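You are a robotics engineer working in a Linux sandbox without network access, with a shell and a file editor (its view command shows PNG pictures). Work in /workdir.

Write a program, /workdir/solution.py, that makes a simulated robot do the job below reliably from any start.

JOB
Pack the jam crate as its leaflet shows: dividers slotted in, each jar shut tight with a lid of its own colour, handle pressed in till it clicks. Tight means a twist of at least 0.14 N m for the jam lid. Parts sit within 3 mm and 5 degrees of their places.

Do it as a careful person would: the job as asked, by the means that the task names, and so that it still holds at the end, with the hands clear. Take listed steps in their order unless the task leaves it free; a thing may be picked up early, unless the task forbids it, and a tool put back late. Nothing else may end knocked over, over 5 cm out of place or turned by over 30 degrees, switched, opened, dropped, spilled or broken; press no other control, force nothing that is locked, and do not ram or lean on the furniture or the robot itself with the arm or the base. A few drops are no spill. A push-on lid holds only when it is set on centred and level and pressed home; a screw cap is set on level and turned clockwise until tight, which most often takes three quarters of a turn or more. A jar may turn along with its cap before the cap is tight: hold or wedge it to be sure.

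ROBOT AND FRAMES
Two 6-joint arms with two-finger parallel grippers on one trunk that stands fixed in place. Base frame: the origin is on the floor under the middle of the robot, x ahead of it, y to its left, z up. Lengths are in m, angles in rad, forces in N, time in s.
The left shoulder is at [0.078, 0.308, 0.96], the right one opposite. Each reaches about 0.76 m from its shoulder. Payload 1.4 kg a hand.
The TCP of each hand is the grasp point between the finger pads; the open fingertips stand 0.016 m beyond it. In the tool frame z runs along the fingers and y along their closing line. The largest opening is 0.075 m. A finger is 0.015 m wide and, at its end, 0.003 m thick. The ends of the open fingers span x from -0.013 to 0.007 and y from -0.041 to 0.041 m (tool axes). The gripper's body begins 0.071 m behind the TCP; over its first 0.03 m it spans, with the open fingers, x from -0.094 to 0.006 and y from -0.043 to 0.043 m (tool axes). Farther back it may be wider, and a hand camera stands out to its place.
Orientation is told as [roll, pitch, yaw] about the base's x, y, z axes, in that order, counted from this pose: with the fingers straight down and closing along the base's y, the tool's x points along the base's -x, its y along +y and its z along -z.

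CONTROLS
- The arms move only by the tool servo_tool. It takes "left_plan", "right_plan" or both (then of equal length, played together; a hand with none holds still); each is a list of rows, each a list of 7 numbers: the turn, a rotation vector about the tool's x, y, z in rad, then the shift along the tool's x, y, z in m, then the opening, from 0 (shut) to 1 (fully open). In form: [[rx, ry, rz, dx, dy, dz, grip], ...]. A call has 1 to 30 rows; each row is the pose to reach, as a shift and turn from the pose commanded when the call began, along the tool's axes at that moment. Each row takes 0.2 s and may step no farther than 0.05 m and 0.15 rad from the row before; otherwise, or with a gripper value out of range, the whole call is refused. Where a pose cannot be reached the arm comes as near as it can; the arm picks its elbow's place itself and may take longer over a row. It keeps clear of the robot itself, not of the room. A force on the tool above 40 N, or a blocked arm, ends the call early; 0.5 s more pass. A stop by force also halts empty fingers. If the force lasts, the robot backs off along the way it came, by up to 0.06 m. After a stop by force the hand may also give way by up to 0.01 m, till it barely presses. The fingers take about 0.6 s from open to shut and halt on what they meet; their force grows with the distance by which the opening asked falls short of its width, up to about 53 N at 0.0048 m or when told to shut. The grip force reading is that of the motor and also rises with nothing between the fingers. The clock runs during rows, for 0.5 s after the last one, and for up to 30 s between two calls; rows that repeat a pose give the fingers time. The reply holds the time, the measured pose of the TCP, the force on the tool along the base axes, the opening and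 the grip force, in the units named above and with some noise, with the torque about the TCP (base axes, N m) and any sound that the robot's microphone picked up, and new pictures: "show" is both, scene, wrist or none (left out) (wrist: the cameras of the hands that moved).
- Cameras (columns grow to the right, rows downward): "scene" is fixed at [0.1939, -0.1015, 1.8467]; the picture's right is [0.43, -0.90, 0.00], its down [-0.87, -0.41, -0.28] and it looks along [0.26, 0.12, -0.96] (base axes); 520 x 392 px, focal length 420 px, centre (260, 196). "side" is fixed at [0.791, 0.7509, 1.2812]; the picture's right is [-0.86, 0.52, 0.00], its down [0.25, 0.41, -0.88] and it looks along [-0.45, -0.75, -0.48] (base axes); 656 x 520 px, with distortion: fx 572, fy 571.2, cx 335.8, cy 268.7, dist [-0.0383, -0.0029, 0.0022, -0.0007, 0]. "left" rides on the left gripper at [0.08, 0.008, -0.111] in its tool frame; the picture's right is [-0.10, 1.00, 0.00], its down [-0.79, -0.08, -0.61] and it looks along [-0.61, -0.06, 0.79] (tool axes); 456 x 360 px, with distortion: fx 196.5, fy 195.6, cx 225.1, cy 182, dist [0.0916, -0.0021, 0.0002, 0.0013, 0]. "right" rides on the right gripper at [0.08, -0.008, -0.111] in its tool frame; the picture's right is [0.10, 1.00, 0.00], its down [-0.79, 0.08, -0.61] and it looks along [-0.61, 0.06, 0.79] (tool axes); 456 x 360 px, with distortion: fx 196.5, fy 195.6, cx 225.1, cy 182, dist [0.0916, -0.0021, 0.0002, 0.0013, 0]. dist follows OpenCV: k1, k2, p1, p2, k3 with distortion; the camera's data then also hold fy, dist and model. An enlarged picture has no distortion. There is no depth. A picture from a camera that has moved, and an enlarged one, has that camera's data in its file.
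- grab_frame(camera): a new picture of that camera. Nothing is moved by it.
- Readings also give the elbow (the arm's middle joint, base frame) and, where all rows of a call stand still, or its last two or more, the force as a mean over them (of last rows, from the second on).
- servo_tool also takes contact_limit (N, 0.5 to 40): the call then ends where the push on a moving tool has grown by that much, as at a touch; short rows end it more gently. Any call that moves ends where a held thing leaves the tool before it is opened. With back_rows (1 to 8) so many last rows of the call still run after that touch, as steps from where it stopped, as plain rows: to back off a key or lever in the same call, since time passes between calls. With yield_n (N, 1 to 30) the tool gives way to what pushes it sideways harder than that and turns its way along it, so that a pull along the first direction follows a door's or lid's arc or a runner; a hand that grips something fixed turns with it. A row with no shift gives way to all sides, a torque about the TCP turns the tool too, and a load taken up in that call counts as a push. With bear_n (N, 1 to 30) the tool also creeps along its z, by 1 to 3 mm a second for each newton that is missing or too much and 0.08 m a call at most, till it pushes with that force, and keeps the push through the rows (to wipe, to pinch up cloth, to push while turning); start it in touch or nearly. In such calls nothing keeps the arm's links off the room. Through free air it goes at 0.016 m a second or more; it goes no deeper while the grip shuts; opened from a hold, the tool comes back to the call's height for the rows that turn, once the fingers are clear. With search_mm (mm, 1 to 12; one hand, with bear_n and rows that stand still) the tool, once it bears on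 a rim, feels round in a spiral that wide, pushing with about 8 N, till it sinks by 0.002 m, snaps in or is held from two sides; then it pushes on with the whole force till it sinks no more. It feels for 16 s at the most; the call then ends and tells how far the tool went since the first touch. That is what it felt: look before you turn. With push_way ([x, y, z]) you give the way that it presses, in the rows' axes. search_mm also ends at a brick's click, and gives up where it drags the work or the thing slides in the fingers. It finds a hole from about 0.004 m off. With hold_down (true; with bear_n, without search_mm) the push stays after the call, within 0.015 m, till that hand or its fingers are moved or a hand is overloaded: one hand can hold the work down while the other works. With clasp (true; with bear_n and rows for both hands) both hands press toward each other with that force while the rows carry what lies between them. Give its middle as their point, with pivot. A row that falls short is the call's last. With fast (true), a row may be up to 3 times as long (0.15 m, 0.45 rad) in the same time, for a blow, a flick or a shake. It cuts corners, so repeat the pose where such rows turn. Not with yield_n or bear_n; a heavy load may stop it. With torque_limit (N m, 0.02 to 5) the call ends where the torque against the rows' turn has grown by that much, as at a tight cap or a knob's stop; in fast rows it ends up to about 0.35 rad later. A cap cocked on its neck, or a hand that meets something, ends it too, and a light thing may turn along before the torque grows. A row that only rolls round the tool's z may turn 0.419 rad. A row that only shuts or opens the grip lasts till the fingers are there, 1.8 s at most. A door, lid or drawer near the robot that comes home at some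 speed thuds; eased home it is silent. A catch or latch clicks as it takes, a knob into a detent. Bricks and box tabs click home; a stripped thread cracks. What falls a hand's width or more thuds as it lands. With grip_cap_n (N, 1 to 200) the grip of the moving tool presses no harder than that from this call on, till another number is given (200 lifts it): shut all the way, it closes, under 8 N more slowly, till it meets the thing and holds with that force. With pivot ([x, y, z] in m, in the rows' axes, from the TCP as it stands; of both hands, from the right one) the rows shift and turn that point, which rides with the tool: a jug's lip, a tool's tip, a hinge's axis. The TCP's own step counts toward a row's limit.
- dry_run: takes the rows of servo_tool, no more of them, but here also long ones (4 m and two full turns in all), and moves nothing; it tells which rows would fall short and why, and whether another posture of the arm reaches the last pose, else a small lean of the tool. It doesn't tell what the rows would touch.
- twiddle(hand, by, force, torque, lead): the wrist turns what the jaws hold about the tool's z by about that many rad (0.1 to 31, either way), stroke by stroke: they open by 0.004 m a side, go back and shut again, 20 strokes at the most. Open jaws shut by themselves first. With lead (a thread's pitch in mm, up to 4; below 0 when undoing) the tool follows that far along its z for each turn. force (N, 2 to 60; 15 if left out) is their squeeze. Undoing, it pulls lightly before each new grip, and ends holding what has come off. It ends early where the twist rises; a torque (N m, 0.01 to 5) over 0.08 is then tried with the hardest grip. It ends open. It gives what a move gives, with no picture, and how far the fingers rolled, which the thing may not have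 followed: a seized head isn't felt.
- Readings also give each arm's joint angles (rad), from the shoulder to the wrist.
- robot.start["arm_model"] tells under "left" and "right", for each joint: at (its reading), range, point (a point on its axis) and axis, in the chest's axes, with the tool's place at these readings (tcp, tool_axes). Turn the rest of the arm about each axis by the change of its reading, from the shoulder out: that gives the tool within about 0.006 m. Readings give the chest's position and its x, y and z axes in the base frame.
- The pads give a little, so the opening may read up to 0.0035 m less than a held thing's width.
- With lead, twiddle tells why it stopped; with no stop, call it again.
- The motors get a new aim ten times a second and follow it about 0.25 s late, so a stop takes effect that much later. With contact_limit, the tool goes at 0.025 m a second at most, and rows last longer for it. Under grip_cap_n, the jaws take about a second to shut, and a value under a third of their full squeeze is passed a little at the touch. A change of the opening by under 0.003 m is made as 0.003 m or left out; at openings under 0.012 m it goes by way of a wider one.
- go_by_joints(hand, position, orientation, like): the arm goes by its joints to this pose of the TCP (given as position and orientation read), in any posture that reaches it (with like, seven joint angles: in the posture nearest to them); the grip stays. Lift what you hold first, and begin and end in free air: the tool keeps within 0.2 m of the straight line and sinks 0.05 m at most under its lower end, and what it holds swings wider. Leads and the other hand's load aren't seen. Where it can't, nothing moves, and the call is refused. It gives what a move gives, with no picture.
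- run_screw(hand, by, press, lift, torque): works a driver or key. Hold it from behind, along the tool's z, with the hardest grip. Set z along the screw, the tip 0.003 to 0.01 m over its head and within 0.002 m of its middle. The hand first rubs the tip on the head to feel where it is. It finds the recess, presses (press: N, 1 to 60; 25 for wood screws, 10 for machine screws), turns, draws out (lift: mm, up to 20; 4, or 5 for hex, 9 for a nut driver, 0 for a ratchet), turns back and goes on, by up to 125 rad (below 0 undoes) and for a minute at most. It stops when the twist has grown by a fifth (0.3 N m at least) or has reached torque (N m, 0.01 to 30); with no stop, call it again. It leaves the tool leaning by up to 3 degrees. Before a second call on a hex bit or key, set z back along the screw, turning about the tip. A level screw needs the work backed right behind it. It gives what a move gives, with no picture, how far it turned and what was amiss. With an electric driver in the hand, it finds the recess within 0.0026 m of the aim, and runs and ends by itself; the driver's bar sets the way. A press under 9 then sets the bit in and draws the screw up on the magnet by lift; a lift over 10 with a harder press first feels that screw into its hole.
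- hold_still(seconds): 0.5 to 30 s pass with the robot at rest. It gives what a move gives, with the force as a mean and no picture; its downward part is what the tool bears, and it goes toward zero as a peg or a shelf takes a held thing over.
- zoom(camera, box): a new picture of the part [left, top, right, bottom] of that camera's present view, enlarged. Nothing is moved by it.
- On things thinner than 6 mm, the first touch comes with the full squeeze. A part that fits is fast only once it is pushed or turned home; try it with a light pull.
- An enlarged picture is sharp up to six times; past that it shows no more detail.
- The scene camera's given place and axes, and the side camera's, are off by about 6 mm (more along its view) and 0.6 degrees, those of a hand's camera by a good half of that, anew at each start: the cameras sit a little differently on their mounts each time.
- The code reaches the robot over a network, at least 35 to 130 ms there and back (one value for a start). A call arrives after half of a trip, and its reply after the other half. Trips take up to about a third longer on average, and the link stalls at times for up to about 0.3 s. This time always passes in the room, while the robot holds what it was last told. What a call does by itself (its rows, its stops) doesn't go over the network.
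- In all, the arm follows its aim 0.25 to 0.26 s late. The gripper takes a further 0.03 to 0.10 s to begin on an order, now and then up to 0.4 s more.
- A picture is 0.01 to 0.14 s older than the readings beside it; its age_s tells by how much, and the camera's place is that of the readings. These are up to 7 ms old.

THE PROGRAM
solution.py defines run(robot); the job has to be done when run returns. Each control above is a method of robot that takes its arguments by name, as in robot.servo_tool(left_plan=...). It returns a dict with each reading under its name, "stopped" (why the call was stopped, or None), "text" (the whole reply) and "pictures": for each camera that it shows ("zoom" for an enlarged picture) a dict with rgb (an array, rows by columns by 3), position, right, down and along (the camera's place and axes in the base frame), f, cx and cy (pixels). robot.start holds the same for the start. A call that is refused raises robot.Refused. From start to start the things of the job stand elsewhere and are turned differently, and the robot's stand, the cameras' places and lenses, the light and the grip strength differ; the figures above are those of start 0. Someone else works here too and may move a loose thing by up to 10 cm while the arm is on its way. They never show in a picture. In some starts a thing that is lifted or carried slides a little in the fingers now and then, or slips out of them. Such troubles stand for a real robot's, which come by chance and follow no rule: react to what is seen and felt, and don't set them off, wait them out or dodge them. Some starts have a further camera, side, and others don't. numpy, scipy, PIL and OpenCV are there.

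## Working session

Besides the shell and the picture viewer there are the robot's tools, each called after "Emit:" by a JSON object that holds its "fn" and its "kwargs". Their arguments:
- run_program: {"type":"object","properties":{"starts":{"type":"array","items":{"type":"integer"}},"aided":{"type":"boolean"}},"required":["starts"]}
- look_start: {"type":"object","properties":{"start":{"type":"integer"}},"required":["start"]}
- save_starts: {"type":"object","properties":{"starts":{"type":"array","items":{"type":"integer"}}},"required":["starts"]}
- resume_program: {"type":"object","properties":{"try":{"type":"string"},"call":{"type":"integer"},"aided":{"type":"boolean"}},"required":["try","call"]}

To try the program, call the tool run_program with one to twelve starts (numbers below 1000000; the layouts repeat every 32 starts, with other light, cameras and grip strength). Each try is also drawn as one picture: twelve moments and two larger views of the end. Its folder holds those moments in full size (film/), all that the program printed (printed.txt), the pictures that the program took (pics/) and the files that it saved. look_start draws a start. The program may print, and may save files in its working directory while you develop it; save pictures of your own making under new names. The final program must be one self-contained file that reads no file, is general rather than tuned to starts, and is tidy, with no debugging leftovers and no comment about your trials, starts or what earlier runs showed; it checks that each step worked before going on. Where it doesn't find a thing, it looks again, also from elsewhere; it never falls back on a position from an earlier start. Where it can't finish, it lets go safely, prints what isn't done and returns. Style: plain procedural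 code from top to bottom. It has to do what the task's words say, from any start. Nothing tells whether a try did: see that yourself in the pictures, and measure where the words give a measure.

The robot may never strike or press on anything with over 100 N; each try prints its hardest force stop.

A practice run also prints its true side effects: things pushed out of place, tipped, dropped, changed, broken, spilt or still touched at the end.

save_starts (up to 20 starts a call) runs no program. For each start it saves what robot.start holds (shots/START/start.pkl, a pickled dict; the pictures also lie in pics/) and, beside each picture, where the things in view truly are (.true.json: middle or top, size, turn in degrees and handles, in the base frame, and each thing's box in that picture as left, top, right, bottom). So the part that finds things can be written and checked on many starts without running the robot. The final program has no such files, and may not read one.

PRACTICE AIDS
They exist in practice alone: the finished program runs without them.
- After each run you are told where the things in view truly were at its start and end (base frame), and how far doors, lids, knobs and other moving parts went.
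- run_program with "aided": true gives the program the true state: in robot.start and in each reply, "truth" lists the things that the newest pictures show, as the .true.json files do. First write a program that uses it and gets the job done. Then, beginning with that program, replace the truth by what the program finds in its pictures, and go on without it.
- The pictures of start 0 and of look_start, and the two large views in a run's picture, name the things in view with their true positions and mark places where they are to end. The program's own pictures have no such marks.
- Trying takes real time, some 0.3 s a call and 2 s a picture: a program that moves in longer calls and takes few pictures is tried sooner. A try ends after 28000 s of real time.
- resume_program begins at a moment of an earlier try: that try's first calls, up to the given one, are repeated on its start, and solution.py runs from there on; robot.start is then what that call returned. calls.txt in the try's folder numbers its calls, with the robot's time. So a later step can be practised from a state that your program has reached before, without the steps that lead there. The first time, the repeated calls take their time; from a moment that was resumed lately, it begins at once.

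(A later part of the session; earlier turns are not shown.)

```bash
cd /workdir; ls; wc -l src/*.py
```

```text
bak
build.py
dev
lay.py
mont.py
pics
runs
shots
solution.py
src
start0
t1.py
t10.py
t11.py
t12.py
t13.py
t2.py
t3.py
t4.py
t5.py
t6.py
t7.py
t8.py
t9.py
v
   87 src/a_base.py
  106 src/b_solids.py
  111 src/c_parts.py
  130 src/d_fit.py
   49 src/e_arm.py
  151 src/f_filter.py
  328 src/g_look.py
  205 src/h_move.py
  214 src/i_plan.py
  301 src/j_handle.py
  196 src/k_job.py
 1878 total
```

```bash
cd /workdir; cat src/j_handle.py
```

```text
# ---------------------------------------------------------------- picking up and setting down

SPIRAL = np.array([(*circle(min(2 * step, 2.5 + step / 6), 8)[step % 8], -step / 12) for step in range(28)]) * MM
NUDGE = spread(0.05, 3, 4, 0.05)
PINCH = np.array([2 * DEG, 0.4 * DEG, 1.5 * DEG, 0.5 * MM, 1.5 * MM, 0.3 * MM])
SLIDE = np.array([0.1 * DEG, 3 * DEG, 0.2 * DEG, 3 * MM, 0.1 * MM, 3 * MM])
LEAN = np.array([6 * DEG, 0.1 * DEG, 1 * DEG, 1 * MM, 1 * MM, 0.1 * MM])


def height_over(name, base, home):
    return place(name, base)[2, 3] - home[2, 3]


def holding_at(hand, name, base, home, height):
    """The tool pose that holds a part this high over its home in the frame of base."""
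    return place(base) @ shift(z=height) @ home @ inverse(place(name, hand))


def holds_something(hand):
    return readings[hand + "_grip_width"] > 1.5 * MM and notes[hand + " opening"] == 0


def still_held(robot, hand, name):
    """Looks how a part lies in the hand now. Returns whether it is still there."""
    loosen(name, 0.08 * SLIDE)
    if holds_something(hand) and not measure(robot, hand, name, SLIDE):
        measure(robot, hand, name, 3 * SLIDE)
    return holds_something(hand)


def note_pinch(hand, name):
    """Takes in that the middle plane of a pinched part, or its axis, lies midway between the pads."""
    placed, effect = relative(name, hand)
    kind, (x, _, z) = kind_of(name), carry(inverse(placed), PAD)
    if kind in ("short", "long"):
        points = np.array([(x + dx * MM, 0, z + dz * MM) for dx in (-30, 30) for dz in (-60, 60)])
    elif kind == "tipped":
        points = np.array([(x + dx * MM, 0, z + dz * MM) for dx in (-20, 20) for dz in (-5, 5)])
    elif kind == "handle":
        points = np.array([(x + dx * MM, 0, BAR_Z) for dx in (-12, 12)])
    else:
        points = np.array([(0, 0, z + dz * MM) for dz in (-12, 12)])
    rows = np.c_[np.cross(points, placed[1, :3]), np.tile(placed[1, :3], (len(points), 1))] / (0.3 * MM)
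    correct(effect, rows.T @ rows, -rows.T @ carry(placed, points)[:, 1] / (0.3 * MM))


def shut_on(robot, hand, name):
    """Shuts the fingers. Returns whether they met the part's width; from then on it rides with the hand."""
    kind = kind_of(name)
    width = set_opening(robot, hand, 0)
    say("width", width)  #DEV
    if not -2.5 * MM < width - WIDTHS[kind] < 1.5 * MM:
        set_opening(robot, hand, min(FULL_OPENING, max(width, WIDTHS[kind]) + 12 * MM))
        return False
    attach(name, hand)
    if kind != "crate":
        loosen(name, PINCH * ((0.3, 1, 1, 1, 1, 1) if kind == "handle" else 1))
        note_pinch(hand, name)
    return True


def grip(robot, hand, name, grasp):
    """Takes hold of a part with this grasp, looking at it on the way. Returns whether that worked."""
    kind = kind_of(name)
    openings = WIDTHS[kind] + np.array([18, 14, 11]) * MM
    gaps = [clearance((place(name) @ grasp)[None], hand_balls(opening), obstacles(name)) for opening in openings]
    notes[hand + " opening"] = openings[np.minimum(gaps, 3 * MM).round(3).argmax()]

    def over(height):
        return shift(z=height) @ place(name) @ grasp

    if not travel(robot, hand, joints_for(hand, over(LIFTS[kind] + 5 * MM))) or not undisturbed(robot):
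        return False
    if root_of(name) != "crate":
        measure(robot, "scene", "crate", NUDGE)
    if root_of(name) != name and not measure(robot, hand, root_of(name), NUDGE):
        return False
    view = view_of(robot, hand, name, 8 * MM)
    if not recognise(view, name, LEAN if root_of(name) == "rack" else NUDGE):
        return False
    if kind == "jar" and notes["labels"][name] < 0.6 and read_labels(view, name):
        return False
    if glide(robot, hand, over(22 * MM)) or not measure(robot, hand, name):
        return False
    if not settle(robot, hand, lambda: over(20 * MM), PAD[None], level=1.2 * MM, height=4 * MM):
        return False
    glide(robot, hand, over(0), 6 * MM)
    settle(robot, hand, lambda: over(0), PAD[None], level=1.0 * MM, height=1.3 * MM, tries=4)
    measure(robot, hand, name)
    say("before close", tw(inverse(over(0)) @ place(hand)))  #DEV
    near = settle(robot, hand, lambda: over(0), PAD[None], level=2 * MM, height=2 * MM, tries=2)
    return near and shut_on(robot, hand, name)


def line_up(robot, hand, name, base, home, entry):
    """Brings the held part to just above the height entry. Returns whether it is held and its goal is in sight."""
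    corners = models[name]["corners"]
    feet = corners[corners[:, 2] < corners[:, 2].min() + MM]
    if not (still_held(robot, hand, name) and measure(robot, hand, root_of(base), NUDGE)):
        return False
    if base in JARS:
        measure(robot, hand, base)
    glide(robot, hand, holding_at(hand, name, base, home, entry + 6 * MM), 8 * MM)
    measure(robot, hand, root_of(base))
    if not still_held(robot, hand, name):
        return False
    if name == "handle":
        measure(robot, "scene", base, NUDGE)
        measure(robot, "scene", name, SLIDE)
    settle(robot, hand, lambda: holding_at(hand, name, base, home, entry + 4 * MM), carry(place(name, hand), feet))
    say("settled", tw(inverse(home) @ place(name, base)))  #DEV
    return holds_something(hand)


def note_entry(name, base, home):
    """Takes in that a held part has found its way in, so that its foot is right over its home."""
    loosen(name, SLIDE)
    loosen(root_of(base), 0.3 * NUDGE)
    placed, effect = relative(name, base)
    rows = np.eye(6)[3:5] / (0.5 * MM)
    say("entered", tw(inverse(home) @ placed))  #DEV
    correct(effect, rows.T @ rows, rows.T @ to_twist(inverse(placed) @ home)[3:5] / (0.5 * MM))


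def feel_round(robot, hand, name, base, home):
    """Rubs a part that is blocked round in a widening spiral. Returns whether it has dropped in."""
    start = height_over(name, base, home)
    for step in np.diff(SPIRAL, axis=0):
        if glide(robot, hand, shift(*step) @ place(hand)):
            return False
        say("feel", tw(inverse(home) @ place(name, base)), readings[hand + "_wrist_force"])  #DEV
        if height_over(name, base, home) < start - 2.5 * MM:
            note_entry(name, base, home)
            return True
    return False


def lower(robot, hand, name, base, home, floor, feel=False):
    """Lowers the held part in short steps to the height floor over its home. Returns whether it got there."""
    lag = 0.0
    while height_over(name, base, home) > floor:
        height = height_over(name, base, home)
        if lag < 8 * MM:
            lag += 3 * MM
            if glide(robot, hand, holding_at(hand, name, base, home, height - 3 * MM)):
                return False
        elif not feel or not feel_round(robot, hand, name, base, home):
            return False
        lag -= height - height_over(name, base, home)
        say("lower", tw(inverse(home) @ place(name, base)), "lag %.1f" % (lag / MM), readings[hand + "_wrist_force"])  #DEV
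    return True


def bring(robot, hand, task):
    """Takes the held part to the home that suits its grasp best and starts it in. Returns that home, or None."""
    name, base, entry = task["name"], task["base"], task["entry"]
    costs = finishing(hand, task, inverse(place(name, hand))[None])[:, 0]
    home = task["homes"][costs.argmin()]
    say("deliver", name, base, "%.1f" % costs.min())  #DEV
    if np.isinf(costs.min()) or not travel(robot, hand, joints_for(hand, holding_at(hand, name, base, home, entry + 20 * MM))):
        return None
    if base is None:
        return home if still_held(robot, hand, name) else None
    for _ in range(3):
        if not line_up(robot, hand, name, base, home, entry):
            return None
        if lower(robot, hand, name, base, home, entry - 5 * MM, feel=True):
            return home
        rise(robot, hand, entry + 20 * MM - height_over(name, base, home))
    return None


def let_go(robot, hand, name, base, home):
    """Opens the hand and backs off; the part is taken to stand in its home or, on the table, right under the hand."""
    set_opening(robot, hand, WIDTHS[kind_of(name)] + 12 * MM)
    if base is None:
        lay_down(name, None, upright((*place(name)[:2, 3], TABLE_Z), yaw_of(place(name))), spread(0.1, 1.5, 1.5, 0.1))
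    else:
        set_frame(name, base, home, spread(0.3, 2, 1, 0.3) if name in JARS else spread(0.3, 0.3, 0.4, 0.4))
    loosen(hand, spread(0.2, 0.2, 0.7, 1))
    rise(robot, hand, 30 * MM)


def set_down(robot, hand, name, home):
    """Sets the held part on the table. Returns whether it is seen standing there."""
    glide(robot, hand, holding_at(hand, name, None, home, 7 * MM), 8 * MM)
    lower(robot, hand, name, None, home, -12 * MM)
    if not holds_something(hand) or height_over(name, None, home) > 20 * MM:
        return False
    let_go(robot, hand, name, None, home)
    notes["moved"].append(name)
    return measure(robot, hand, name, NUDGE)


def draw_crate(robot, hand, home):
    """Slides the gripped crate to another place, hardly lifting it."""
    glide(robot, hand, shift(z=6 * MM) @ place(hand))
    glide(robot, hand, holding_at(hand, "crate", None, home, 4 * MM), 6 * MM)
    return set_down(robot, hand, "crate", upright((*place("crate")[:2, 3], TABLE_Z), yaw_of(home)))


# ---------------------------------------------------------------- the last stretch: sliding in, screwing on, pressing home

LID_SEAT = shift(z=56 * MM)
TIGHT_TWIST, LEAST_TURN, JAR_PLAY = 0.32, 120 * DEG, 6 * DEG


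def slide_home(robot, hand, name, base, home):
    """Slides a part that has entered down to its seat. Returns whether it got there."""
    if base == "crate" and name not in JARS and not lower(robot, hand, name, base, home, 9 * MM, feel=True):
        return False
    glide(robot, hand, holding_at(hand, name, base, home, -5 * MM), 8 * MM)
    push = 2 if name in JARS else 6
    push_down(robot, hand, push)
    measure(robot, hand, base, NUDGE)
    say("down", tw(inverse(home) @ place(name, base)), readings[hand + "_wrist_force"])  #DEV
    seated = height_over(name, base, home) < 5.5 * MM
    push_down(robot, hand, -push)
    return seated


def press_home(robot, hand, name, base, home):
    """Presses the handle harder and harder till it clicks. Returns whether it did."""
    lower(robot, hand, name, base, home, -4 * MM)
    push, clicked = 0, False
    while push < 40 and not clicked:
        if push_down(robot, hand, 2):
            return False
        push, clicked = push + 2, any(sound in readings["text"].partition("heard:")[2] for sound in ("snap", "click"))
        say("press", push, tw(inverse(home) @ place(name, base)), readings[hand + "_wrist_force"])  #DEV
    push_down(robot, hand, -push)
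    return clicked


def swivel(robot, hand, name, angle, climb=0.0):
    """Turns the hand about the upright axis of a lid."""
    axis = place(name)[:3, 3]
    shares = np.linspace(0, 1, 2 + int(abs(angle) / 0.11))[1:]
    tools = [upright(axis + climb * min(1, 3 * share) * UP, angle * share) @ shift(*-axis) @ place(hand) for share in shares]
    return play(robot, hand, joints_for(hand, np.array(tools)))


def square_up(robot, hand, lid):
    """Turns a jar that is wound against the walls of its cell back, by its tight lid, to the middle of its play."""
    square = yaw_of(place(hand)) + JAR_PLAY
    for _ in range(5):
        if wrap(square - yaw_of(place(hand))) > 0.6 * DEG:
            swivel(robot, hand, lid, wrap(square - yaw_of(place(hand))))
    say("askew %.1f" % (wrap(yaw_of(place(hand)) - square) / DEG))  #DEV


def screw_home(robot, hand, name, jar, home):
    """Turns a lid clockwise, stroke by stroke, till it is tight; the cell keeps the jar from turning with it."""
    grasp, twists = inverse(place(name, hand)), [0.1] * 3
    lower(robot, hand, name, jar, home, -6 * MM)
    for _ in range(10):
        turned, excess = 0.0, 0.0
        while turned < STROKE_STEPS * HEADINGS[1] - DEG and excess < TIGHT_TWIST:
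            step = HEADINGS[1] / (1 if excess < 0.1 else 2)
            if swivel(robot, hand, name, -step, -0.06 * MM) or not holds_something(hand):
                return False
            twists.append(readings[hand + "_wrist_torque"][2])
            turned, excess = turned + step, twists[-1] - np.percentile(twists, 40)
            notes["turned"][name] += step
            say("turn %.0f" % (notes["turned"][name] / DEG), tw(place(name, jar))[3:], readings[hand + "_wrist_force"], "%.2f" % twists[-1])  #DEV
        if excess >= TIGHT_TWIST:
            square_up(robot, hand, name)
            loosen("crate", 0.5 * NUDGE)
            return notes["turned"][name] > LEAST_TURN
        set_opening(robot, hand, WIDTHS["lid"] + 10 * MM)
        set_frame(name, jar, shift(z=1.5 * MM) @ home, spread(0.5, 0, 0.3, 1))
        swivel(robot, hand, name, wrap(yaw_of(place(name) @ grasp @ inverse(place(hand)))), 5 * MM)
        measure(robot, hand, name)
        settle(robot, hand, lambda: place(name) @ grasp, PAD[None], level=1 * MM, height=1.3 * MM, tries=5)
        if not shut_on(robot, hand, name):
            return False
        glide(robot, hand, shift(z=-5 * MM) @ place(hand))
    return False


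def sits_right(robot, hand, name, base, home):
    """Looks at a part that has been let go, a divider from the side. Returns whether it is not seen out of its place."""
    if kind_of(name) in ("short", "long") and base == "crate":
        across = place(name)[:3, 1] * np.sign(place(name)[:3, 1] @ (ARM_FOOT[hand] - place(name))[:3, 3])
        if hover_over(robot, hand, place(name)[:3, 3] + (0.1 if kind_of(name) == "short" else 0.02) * across, 0.11):
            set_opening(robot, hand, FULL_OPENING)
    measure(robot, hand, root_of(base), NUDGE)
    measure(robot, hand, name, spread(3, 1, 1.5, 5))
    error = inverse(home) @ place(name, base)
    say("LEFT AT", name, tw(error))  #DEV
    return np.abs(to_twist(error)[:3]).max() < 4 * DEG and np.abs(error[:3, 3]).max() < 2.5 * MM


def seat(robot, hand, name, base, home):
    """Takes a part that has entered all the way home and lets go. Returns whether it sits there."""
    if base is None:
        return set_down(robot, hand, name, home)
    finish = screw_home if base in JARS else press_home if (name, base) == ("handle", "crate") else slide_home
    finished = finish(robot, hand, name, base, home)
    let_go(robot, hand, name, base, home)
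    return sits_right(robot, hand, name, base, home) and finished
```

```bash
cd /workdir; cat src/h_move.py src/k_job.py
```

```text
# ---------------------------------------------------------------- moving

FULL_OPENING = 75 * MM
PARKED = {"left": np.array([0.9, 0.1, 0.2, -0.4, 0.0, -0.2]), "right": np.array([-1.05, 0.15, 0.15, -0.4, 0.0, 0.15])}
JOINT_MARGIN = np.array([0.1, 0.1, 0.42, 0.04, 0.1, 0.12])
FINGER_STATIONS = np.array([(16, 3.1, -7.3), (12, 3.8, -10), (8, 4.4, -13), (4, 5.1, -15), (0, 5.7, -18), (-6, 6.7, -22),
                            (-12, 7.7, -26), (-22, 12, -35), (-32, 16, -44), (-44, 21, -68), (-55, 25.4, -94)])
STIFFNESS = np.array([72, 68, 70, 17, 10, 10])
STRANGER_HEIGHT, AMPLE = 60 * MM, 15 * MM
BODY_FRONT, BODY_TOP = 0.2, 0.88
LEAFLET_START, LEAFLET_LEAN = 0.32, 0.4  # along the mat's far edge from its right end; set-back per height


def joints_for(hand, tools):
    """The joint readings at which a hand truly takes these poses."""
    over_foot = inverse(frames[hand + " foot"]["pose"]) @ tools @ inverse(frames[hand]["pose"])
    return arm_joints(over_foot) - frames[hand + " joints"]["offsets"]


def tools_at(hand, joints):
    return frames[hand + " foot"]["pose"] @ arm_pose(joints + frames[hand + " joints"]["offsets"]) @ frames[hand]["pose"]


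def slack(hand, tools):
    """By how many rad the tightest joint keeps its margin at these poses; below zero they are out of reach."""
    joints = joints_for(hand, tools)
    room = [np.minimum(angles - JOINT_LOW, JOINT_HIGH - angles) for angles in (joints, joints + frames[hand + " joints"]["offsets"])]
    return (np.minimum(room[0], room[1] + (0, 0, 0, 1, 0, 1)) - JOINT_MARGIN).min(-1)


def hand_balls(opening, load=None):
    """Balls (x, y, z, radius) that make up a hand, with the points of what it carries."""
    fingers = [(x, side * (opening / MM / 2 + y), z, 0) for z, thick, back in FINGER_STATIONS for side in (1, -1)
               for x, y in ((5.5, 0), (5.5, thick), (back / 2, (thick + 3) / 2), (back, 3), (back, 0))]
    carried = np.zeros((0, 3)) if load is None else load[::1 + len(load) // 150]
    return np.r_[np.array(fingers) * MM, HAND_BALLS, np.insert(carried, 3, 0, axis=1)]


def present_balls(hand):
    loads = [carry(place(name, hand), models[name]["point"]) for name in riding_on(hand)]
    return hand_balls(readings[hand + "_grip_width"], np.concatenate(loads) if loads else None)


def obstacles(*skip):
    """The models and poses of all things but these."""
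    return [(models[name], place(name)) for name in models if name not in skip]


def clearance(tools, balls, things):
    """For each tool pose, the gap (up to AMPLE) to the robot's body, things, strangers on the mat and the leaflets."""
    points, radii = carry(tools, balls[:, :3]).reshape(-1, 3), np.tile(balls[:, 3], len(tools))
    x, y, z = points.T.copy()
    gaps = np.minimum(np.maximum(x - BODY_FRONT, z - BODY_TOP) - radii, AMPLE)
    if "room" in notes:
        behind = np.maximum(notes["mat"][1, 0] + LEAFLET_LEAN * (z - TABLE_Z) - x, notes["mat"][0, 1] + LEAFLET_START - y)
        strangers = np.maximum(map_value(notes["room"], points) - GRID, z - TABLE_Z - STRANGER_HEIGHT)
        gaps = np.minimum(gaps, np.minimum(behind, strangers) - radii)
    for model, where in things:
        corners = carry(where, model["corners"])
        middle, half = (corners.max(0) + corners.min(0)) / 2, np.ptp(corners, axis=0) / 2 + AMPLE
        near = np.flatnonzero(z - radii < middle[2] + half[2])
        near = near[np.maximum(np.abs(x[near] - middle[0]) - half[0], np.abs(y[near] - middle[1]) - half[1]) < radii[near]]
        local = carry(inverse(where), points[near])
        for part in model["solids"] if len(near) else ():
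            if np.ptp(part["corners"][:, 2]) > 0.5 * MM:
                gaps[near] = np.minimum(gaps[near], depth_outside(part, local) - radii[near])
    return gaps.reshape(len(tools), -1).min(1)


def play(robot, hand, path, **options):
    """Steers through joint readings, row by row, from where the arm stands. Returns why it stopped, if it did."""
    start, tools = arm_pose(frames[hand + " joints"]["read"]), arm_pose(np.array(path))
    for first in range(0, len(tools), 30):
        steps = to_twist(inverse(start) @ tools[first:first + 30])
        rows = np.insert(steps, 6, min(1.0, notes[hand + " opening"] / FULL_OPENING), axis=1)
        stopped = note(robot.servo_tool(**{hand + "_plan": rows.tolist()}, **options))["stopped"]
        if stopped:
            return stopped
        start = start @ from_twist(steps[-1])
    return None


def stand(robot, hand, rows=1, **options):
    return play(robot, hand, [frames[hand + " joints"]["read"]] * rows, **options)


def set_opening(robot, hand, opening, **options):
    """Moves the fingers and returns how far apart they end."""
    notes[hand + " opening"] = opening
    stand(robot, hand, **options)
    return readings[hand + "_grip_width"]


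def line(start, goal, step):
    """Poses from start (left out) to goal, no more than a row apart."""
    twist = to_twist(inverse(start) @ goal)
    count = 1 + int(max(np.linalg.norm(twist[3:]) / step, np.linalg.norm(twist[:3]) / 0.1))
    return start @ from_twist(np.linspace(0, 1, count + 1)[1:, None] * twist)


def glide(robot, hand, goal, step=15 * MM, **options):
    """Moves the tool straight to a pose."""
    return play(robot, hand, joints_for(hand, line(place(hand), goal, step)), **options)


def push_down(robot, hand, force):
    """Adds so many N to the downward push of a hand that bears on something, by the stiffness of its joints."""
    joints = frames[hand + " joints"]["read"]
    tool, jacobian = arm_jacobian(joints)
    return play(robot, hand, [joints + jacobian[3:].T @ tool[2, :3] * -force * share / STIFFNESS
                              for share in np.linspace(0, 1, 2 + int(abs(force) / 4))[1:]])


def misfit(hand, goal, points):
    """The largest level and upright distances of points on the tool from where a tool pose would have them."""
    error = carry(goal, points) - carry(place(hand), points)
    return np.linalg.norm(error[:, :2], axis=1).max(), np.abs(error[:, 2]).max()


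def settle(robot, hand, goal, points, level=0.7 * MM, height=2.5 * MM, tries=10):
    """Nudges the sticking joints till points on the tool are where the pose goal() would have them.

    Returns whether they are near there; it stops short where the hand is blocked.
    """
    lag = np.zeros(3)
    for attempt in range(tries):
        off, high = misfit(hand, goal(), points)
        if off < level * (1 + attempt / tries) and high < height or np.linalg.norm(lag) > 20 * MM:
            break
        aim = place(hand) @ from_twist(to_twist(inverse(place(hand)) @ goal()) * (1.0 if attempt == 0 else 0.7))
        glide(robot, hand, aim)
        lag += (aim - place(hand))[:3, 3]
    return max(misfit(hand, goal(), points)) < 4 * MM


def rise(robot, hand, height):
    """Lifts the tool straight up; where it was pressing down, the first of the way only eases that push."""
    top = place(hand)[2, 3] + height
    for _ in range(3):
        if place(hand)[2, 3] < top - 4 * MM:
            glide(robot, hand, shift(z=top - place(hand)[2, 3]) @ place(hand), 8 * MM)


def way_up(hand, joints, top):
    """Joint readings that lift the tool to a height: straight up while the arm reaches, then from the shoulder."""
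    tool = tools_at(hand, joints)
    tools = pose(position=np.arange(0, max(top - tool[2, 3], MM), 8 * MM)[:, None] * UP) @ tool
    tools = tools[:max(1, np.cumprod(slack(hand, tools) > -0.1).sum())]
    straight = joints_for(hand, tools)
    swings = np.arange(0.02, min(0.9, (top - tools[-1, 2, 3]) / 0.42), 0.02)[:, None] * (0, -1, 0, 1, 0, 0)
    return np.r_[straight, np.minimum(straight[-1] + swings, np.maximum(straight[-1], JOINT_HIGH - JOINT_MARGIN))]


def route(hand, goal):
    """The lowest clear way to these joint readings: up, across and down again. Near its ends it may be tight."""
    start, balls, things = frames[hand + " joints"]["read"], present_balls(hand), obstacles(*riding_on(hand))
    ends = tools_at(hand, np.array([start, goal]))
    end_gaps, best = clearance(ends, balls, things), (-6 * MM, None)
    lowest = TABLE_Z + (50 if riding_on(hand) else 75) * MM
    for top in ends[:, 2, 3].min() + np.arange(0, 0.32, 0.015):
        up, down = way_up(hand, start, top), way_up(hand, goal, top)[::-1]
        across = np.linspace(up[-1], down[0], 2 + int(np.abs(down[0] - up[-1]).max() / 0.02))
        points = carry(tools_at(hand, across), balls[:, :3])
        if np.linalg.norm(points[0] - points[-1], axis=1).max() > 40 * MM and (points[..., 2] - balls[:, 3]).min() < lowest:
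            continue
        path = np.r_[up, across[1:-1], down]
        tools = tools_at(hand, path)
        aside = np.linalg.norm(tools[:, None, :2, 3] - ends[:, :2, 3], axis=2)
        spare = (clearance(tools, balls, things) - np.minimum((end_gaps + 0.3 * aside - 3 * MM).min(1), 14 * MM)).min()
        if spare > 0:
            return path
        best = max(best, (spare, path), key=lambda option: option[0])
    return best[1]


def travel(robot, hand, goal):
    """Takes the arm to these joint readings along a clear way. Returns whether it got there."""
    if goal is not PARKED[hand]:
        park(robot, HANDS[hand == "left"])
    path = route(hand, goal)
    if path is None:
        say("no route")  #DEV
        return False
    tools = arm_pose(path)
    steps = to_twist(np.linalg.inv(tools[:-1]) @ tools[1:])
    pace = 22 * MM if riding_on(hand) else 35 * MM
    gone = np.r_[0, np.cumsum(np.maximum(np.linalg.norm(steps[:, 3:], axis=1) / pace, np.linalg.norm(steps[:, :3], axis=1) / 0.125))]
    count = 3 + int(gone[-1])
    marks = np.interp(np.arange(1, count + 2), [0, 2, count - 2, count] if count > 4 else [0, count],
                      [0, 1, gone[-1] - 1, gone[-1]] if count > 4 else [0, gone[-1]])
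    return play(robot, hand, np.transpose([np.interp(marks, gone, angles) for angles in path.T])) is None


def park(robot, hand):
    if np.abs(frames[hand + " joints"]["read"] - PARKED[hand]).max() > 0.1:
        travel(robot, hand, PARKED[hand])


def hover_over(robot, hand, point, height, swing=0.0):
    """Takes a hand to where its camera looks down at a point of the table. Returns whether it got there."""
    toward = unit((point - ARM_FOOT[hand][:3, 3]) * (1, 1, 0))
    tools = np.array([tool_pose(point + height * UP - back * toward, np.arctan2(toward[1], toward[0]) + swing, pitch * DEG)
                      for back in (0.05, 0.1, 0.15, 0.2) for pitch in range(0, 31, 5)])
    reachable = tools[slack(hand, tools) > 0]
    return len(reachable) > 0 and travel(robot, hand, joints_for(hand, reachable[0]))
# ---------------------------------------------------------------- the job

GROOVES = {"short divider 1": (-28.5 * MM, np.pi / 2), "short divider 2": (28.5 * MM, np.pi / 2), "long divider": (0, 0)}
PARTS = [*GROOVES, *JARS, *LIDS, "handle"]
HANDLE_SEAT = 12 * MM
PATIENCE = 32


def look_over(robot):
    """Makes sure of where the things on the table are, and searches for missing ones, if need be with the hands' cameras."""
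    for hand in HANDS:
        if riding_on(hand) != ["crate"]:
            park(robot, hand)
    for name in on_table():
        if name == "crate":
            notes["purple_end"] = place(name)[:3, 0]
        if kind_of(name) == "tipped" or not measure(robot, "scene", name, NUDGE):
            say("LOST", name)  #DEV
            del models[name]
    view = take_view(robot, "scene")
    notes.setdefault("mat", find_mat(view))
    find_in_view(robot, view)
    map_strangers(view)
    for hand, y in (("right", -0.25), ("right", -0.05), ("left", 0.05), ("left", 0.25)):
        point = np.array([notes["mat"][:, 0].mean(), y, TABLE_Z])
        if missing() and not any(map(riding_on, HANDS)) and hover_over(robot, hand, point, 0.22):
            say("MISSING", missing())  #DEV
            find_in_view(robot, take_view(robot, hand, SPOTS[::8, ::8].reshape(-1, 3)))
            map_strangers(view)


def calibrate(robot, hand):
    """Learns where a hand's camera sits from the fingers, and where the hand truly is from the crate."""
    for swing in (0, 0.7, -0.7):
        if hover_over(robot, hand, place("crate")[:3, 3], 0.15, swing):
            for opening in (30 * MM, FULL_OPENING) if swing == 0 else ():
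                set_opening(robot, hand, opening)
                measure(robot, hand, hand)
            measure(robot, hand, "crate")


def unrack(name):
    """From now on a part that stands in the rack counts as a thing of its own."""
    if name in notes["racked"]:
        notes["racked"].remove(name)
        models["rack"], models[name] = build_model("rack"), build_model(name)
        set_frame(name, "rack", RACK_PLACES[name], np.array([0.7 * DEG, 0.1 * DEG, 0.3 * DEG, 1 * MM, 0.3 * MM, 0.1 * MM]))


def jar_task(name):
    """A jar goes to its colour's far cell first, with its labels toward the crate's long sides if it possibly can."""
    twins = [other for other in notes["done"] if other in JARS and colour_of(other) == colour_of(name)]
    row = -np.sign(place(twins[0], "crate")[1, 3]) if twins else np.copysign(1, place("crate")[0, 1])
    homes = [upright((CELL_X[colour_of(name)], row * CELL_Y, FLOOR_Z), quarter * np.pi / 2) for quarter in range(4)]
    return new_task(name, "crate", homes, 35 * MM, (0, 30, 0, 30))


def open_tasks():
    """The tasks that are left of the first step of the leaflet that isn't done."""
    left = [name for name in PARTS if name not in notes["done"]]
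    if left[0] in RACK_PLACES:
        unrack(left[0])
        x, yaw = GROOVES.get(left[0], (0, 0))
        seat, rim = (FLOOR_Z, WALL_Z) if left[0] in GROOVES else (HANDLE_SEAT, SOCKET_Z)
        tasks = [new_task(left[0], "crate", [upright((x, 0, seat), yaw + half) for half in (0, np.pi)], rim - seat)]
    elif left[0] in JARS:
        tasks = [jar_task(name) for name in left if name in JARS]
    else:
        tasks = [new_task(name, jar, [LID_SEAT @ upright((0, 0, 0), yaw) for yaw in HEADINGS], JAR_HEIGHT - LID_SEAT[2, 3])
                 for name in left if name in LIDS for jar in JARS if colour_of(jar) == colour_of(name)
                 and riding_on(jar) == ([] if name in on_table() else [name])]
    tasks = [task for task in tasks if task["name"] in models]
    for task in filter(begun, tasks):
        now = place(task["name"], task["base"])
        if task["base"] in JARS:
            set_frame(task["name"], task["base"], LID_SEAT, spread(1, 0, 0.5, 1.5))
            return [task]
        return [dict(task, homes=task["homes"][[np.abs(task["homes"] - now).sum((1, 2)).argmin()]], extras=0.0)]
    return tasks


def next_plan():
    """The next thing to do: right a jar, prepare, do a task of the leaflet, or bring its part within reach."""
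    if "crate" not in models or "rack" not in models:
        return None
    righting = cheapest(plan_righting(name) for name in on_table() if kind_of(name) == "tipped")
    if righting:
        return righting
    tasks = open_tasks()
    plan = None if riding_on("crate") else plan_preparation()
    plan = plan or cheapest(map(plan_direct, tasks))
    if plan is None or plan["cost"] > 7 and plan["task"]["base"] is not None and plan["task"]["name"] != "crate":
        loose = [task for task in tasks if task["name"] in JARS + LIDS]
        plan = cheapest([plan] + [plan_relay(task["name"], place("crate"), task) for task in loose])
    return plan


def carry_out(robot, plan):
    """Carries out a plan and ticks its part off where it has reached its place. Returns whether all went well."""
    task, hand, name = plan["task"], plan["hand"], plan["task"]["name"]
    checkpoint()  #DEV
    say("PLAN", name, "->", task["base"], hand, "cost %.1f" % plan["cost"], "pitch %.0f" % (180 - tilt_of(plan["grasp"]) / DEG), task["homes"][0][:2, 3] / MM)  #DEV
    entered = begun(task)
    if not grip(robot, hand, name, plan["grasp"]):
        return False
    if name == "crate":
        return draw_crate(robot, hand, task["homes"][0])
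    if entered and (name in LIDS or name == "handle"):
        home = min(task["homes"], key=lambda home: np.abs(home - place(name, task["base"])).sum())
    else:
        notes["turned"][name] = 0.0
        rise(robot, hand, 25 * MM + entered * task["entry"])
        home = bring(robot, hand, task) if still_held(robot, hand, name) else None
    if home is None or not seat(robot, hand, name, task["base"], home):
        return False
    if task["base"] is not None:
        notes["done"].append(name)
    if name in GROOVES:
        notes["slotted"][name] = home
        models["crate"] = build_model("crate")
        del models[name]
    return True


def put_back(robot, hand, name, for_good):
    """Frees a hand: what came from the rack goes back there to be taken again, anything else onto a bare spot."""
    if name == "crate":
        set_down(robot, hand, name, upright((*place(name)[:2, 3], TABLE_Z), yaw_of(place(name))))
        return
    if name in RACK_PLACES and "rack" in models and not for_good:
        leans = [pose(turn(yaw * UP) @ turn([roll * DEG, 0, 0])) for roll in (0, -3, 3) for yaw in (0, np.pi)]
        task = new_task(name, "rack", RACK_PLACES[name] @ leans, 11 * MM, (0, 0, 2, 2, 2, 2))
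    else:
        map_strangers(take_view(robot, "scene"))
        task = new_task(name, None, [upright(spot, yaw) for spot in free_spots(name, place("crate")) for yaw in HEADINGS[::2]])
    home = bring(robot, hand, task) if len(task["homes"]) else None
    if home is not None:
        seat(robot, hand, name, task["base"], home)


def recover(robot, for_good=False):
    """At the start and after a setback: empties the hands and takes a fresh look at everything."""
    for hand in HANDS:
        if place(hand)[2, 3] < TABLE_Z + 0.14 and riding_on(hand) != ["crate"]:
            rise(robot, hand, 20 * MM)
        for name in riding_on(hand):
            if holds_something(hand):
                put_back(robot, hand, name, for_good)
        for name in riding_on(hand):
            if not holds_something(hand):
                say("DROPPED", name)  #DEV
                del models[name]
    look_over(robot)


def advance(robot):
    """Takes the next step of the job. Returns whether it went well."""
    if "crate" in models and not notes["calibrated"]:
        for hand in HANDS:
            calibrate(robot, hand)
        notes["calibrated"] = True
        look_over(robot)
    plan = None if any(map(riding_on, HANDS)) else next_plan()
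    return plan is not None and carry_out(robot, plan)


def pack(robot):
    """Works through the leaflet till all is done, or till too many tries in a row have added no part."""
    patience, in_order = PATIENCE, False
    while len(notes["done"]) < len(PARTS) and patience > 0:
        count = len(notes["done"])
        try:
            if not in_order:
                recover(robot)
            in_order = advance(robot)
        except robot.Refused as refusal:
            print("Refused:", refusal)
            in_order = False
        patience = PATIENCE if len(notes["done"]) > count else patience - (1 if in_order else 3)
        if not in_order: say("SETBACK", patience)  #DEV


def run(robot):
    robot = Traced(robot)  #DEV
    set_up_frames(robot.start)
    pack(robot)
    try:
        if any(map(riding_on, HANDS)):
            recover(robot, for_good=True)
        for hand in HANDS:
            park(robot, hand)
    except robot.Refused as refusal:
        print("Refused:", refusal)
    checkpoint()  #DEV
    left = [name for name in PARTS if name not in notes["done"]]
    print("Not done: " + ", ".join(left) if left else "The crate is packed.")
```

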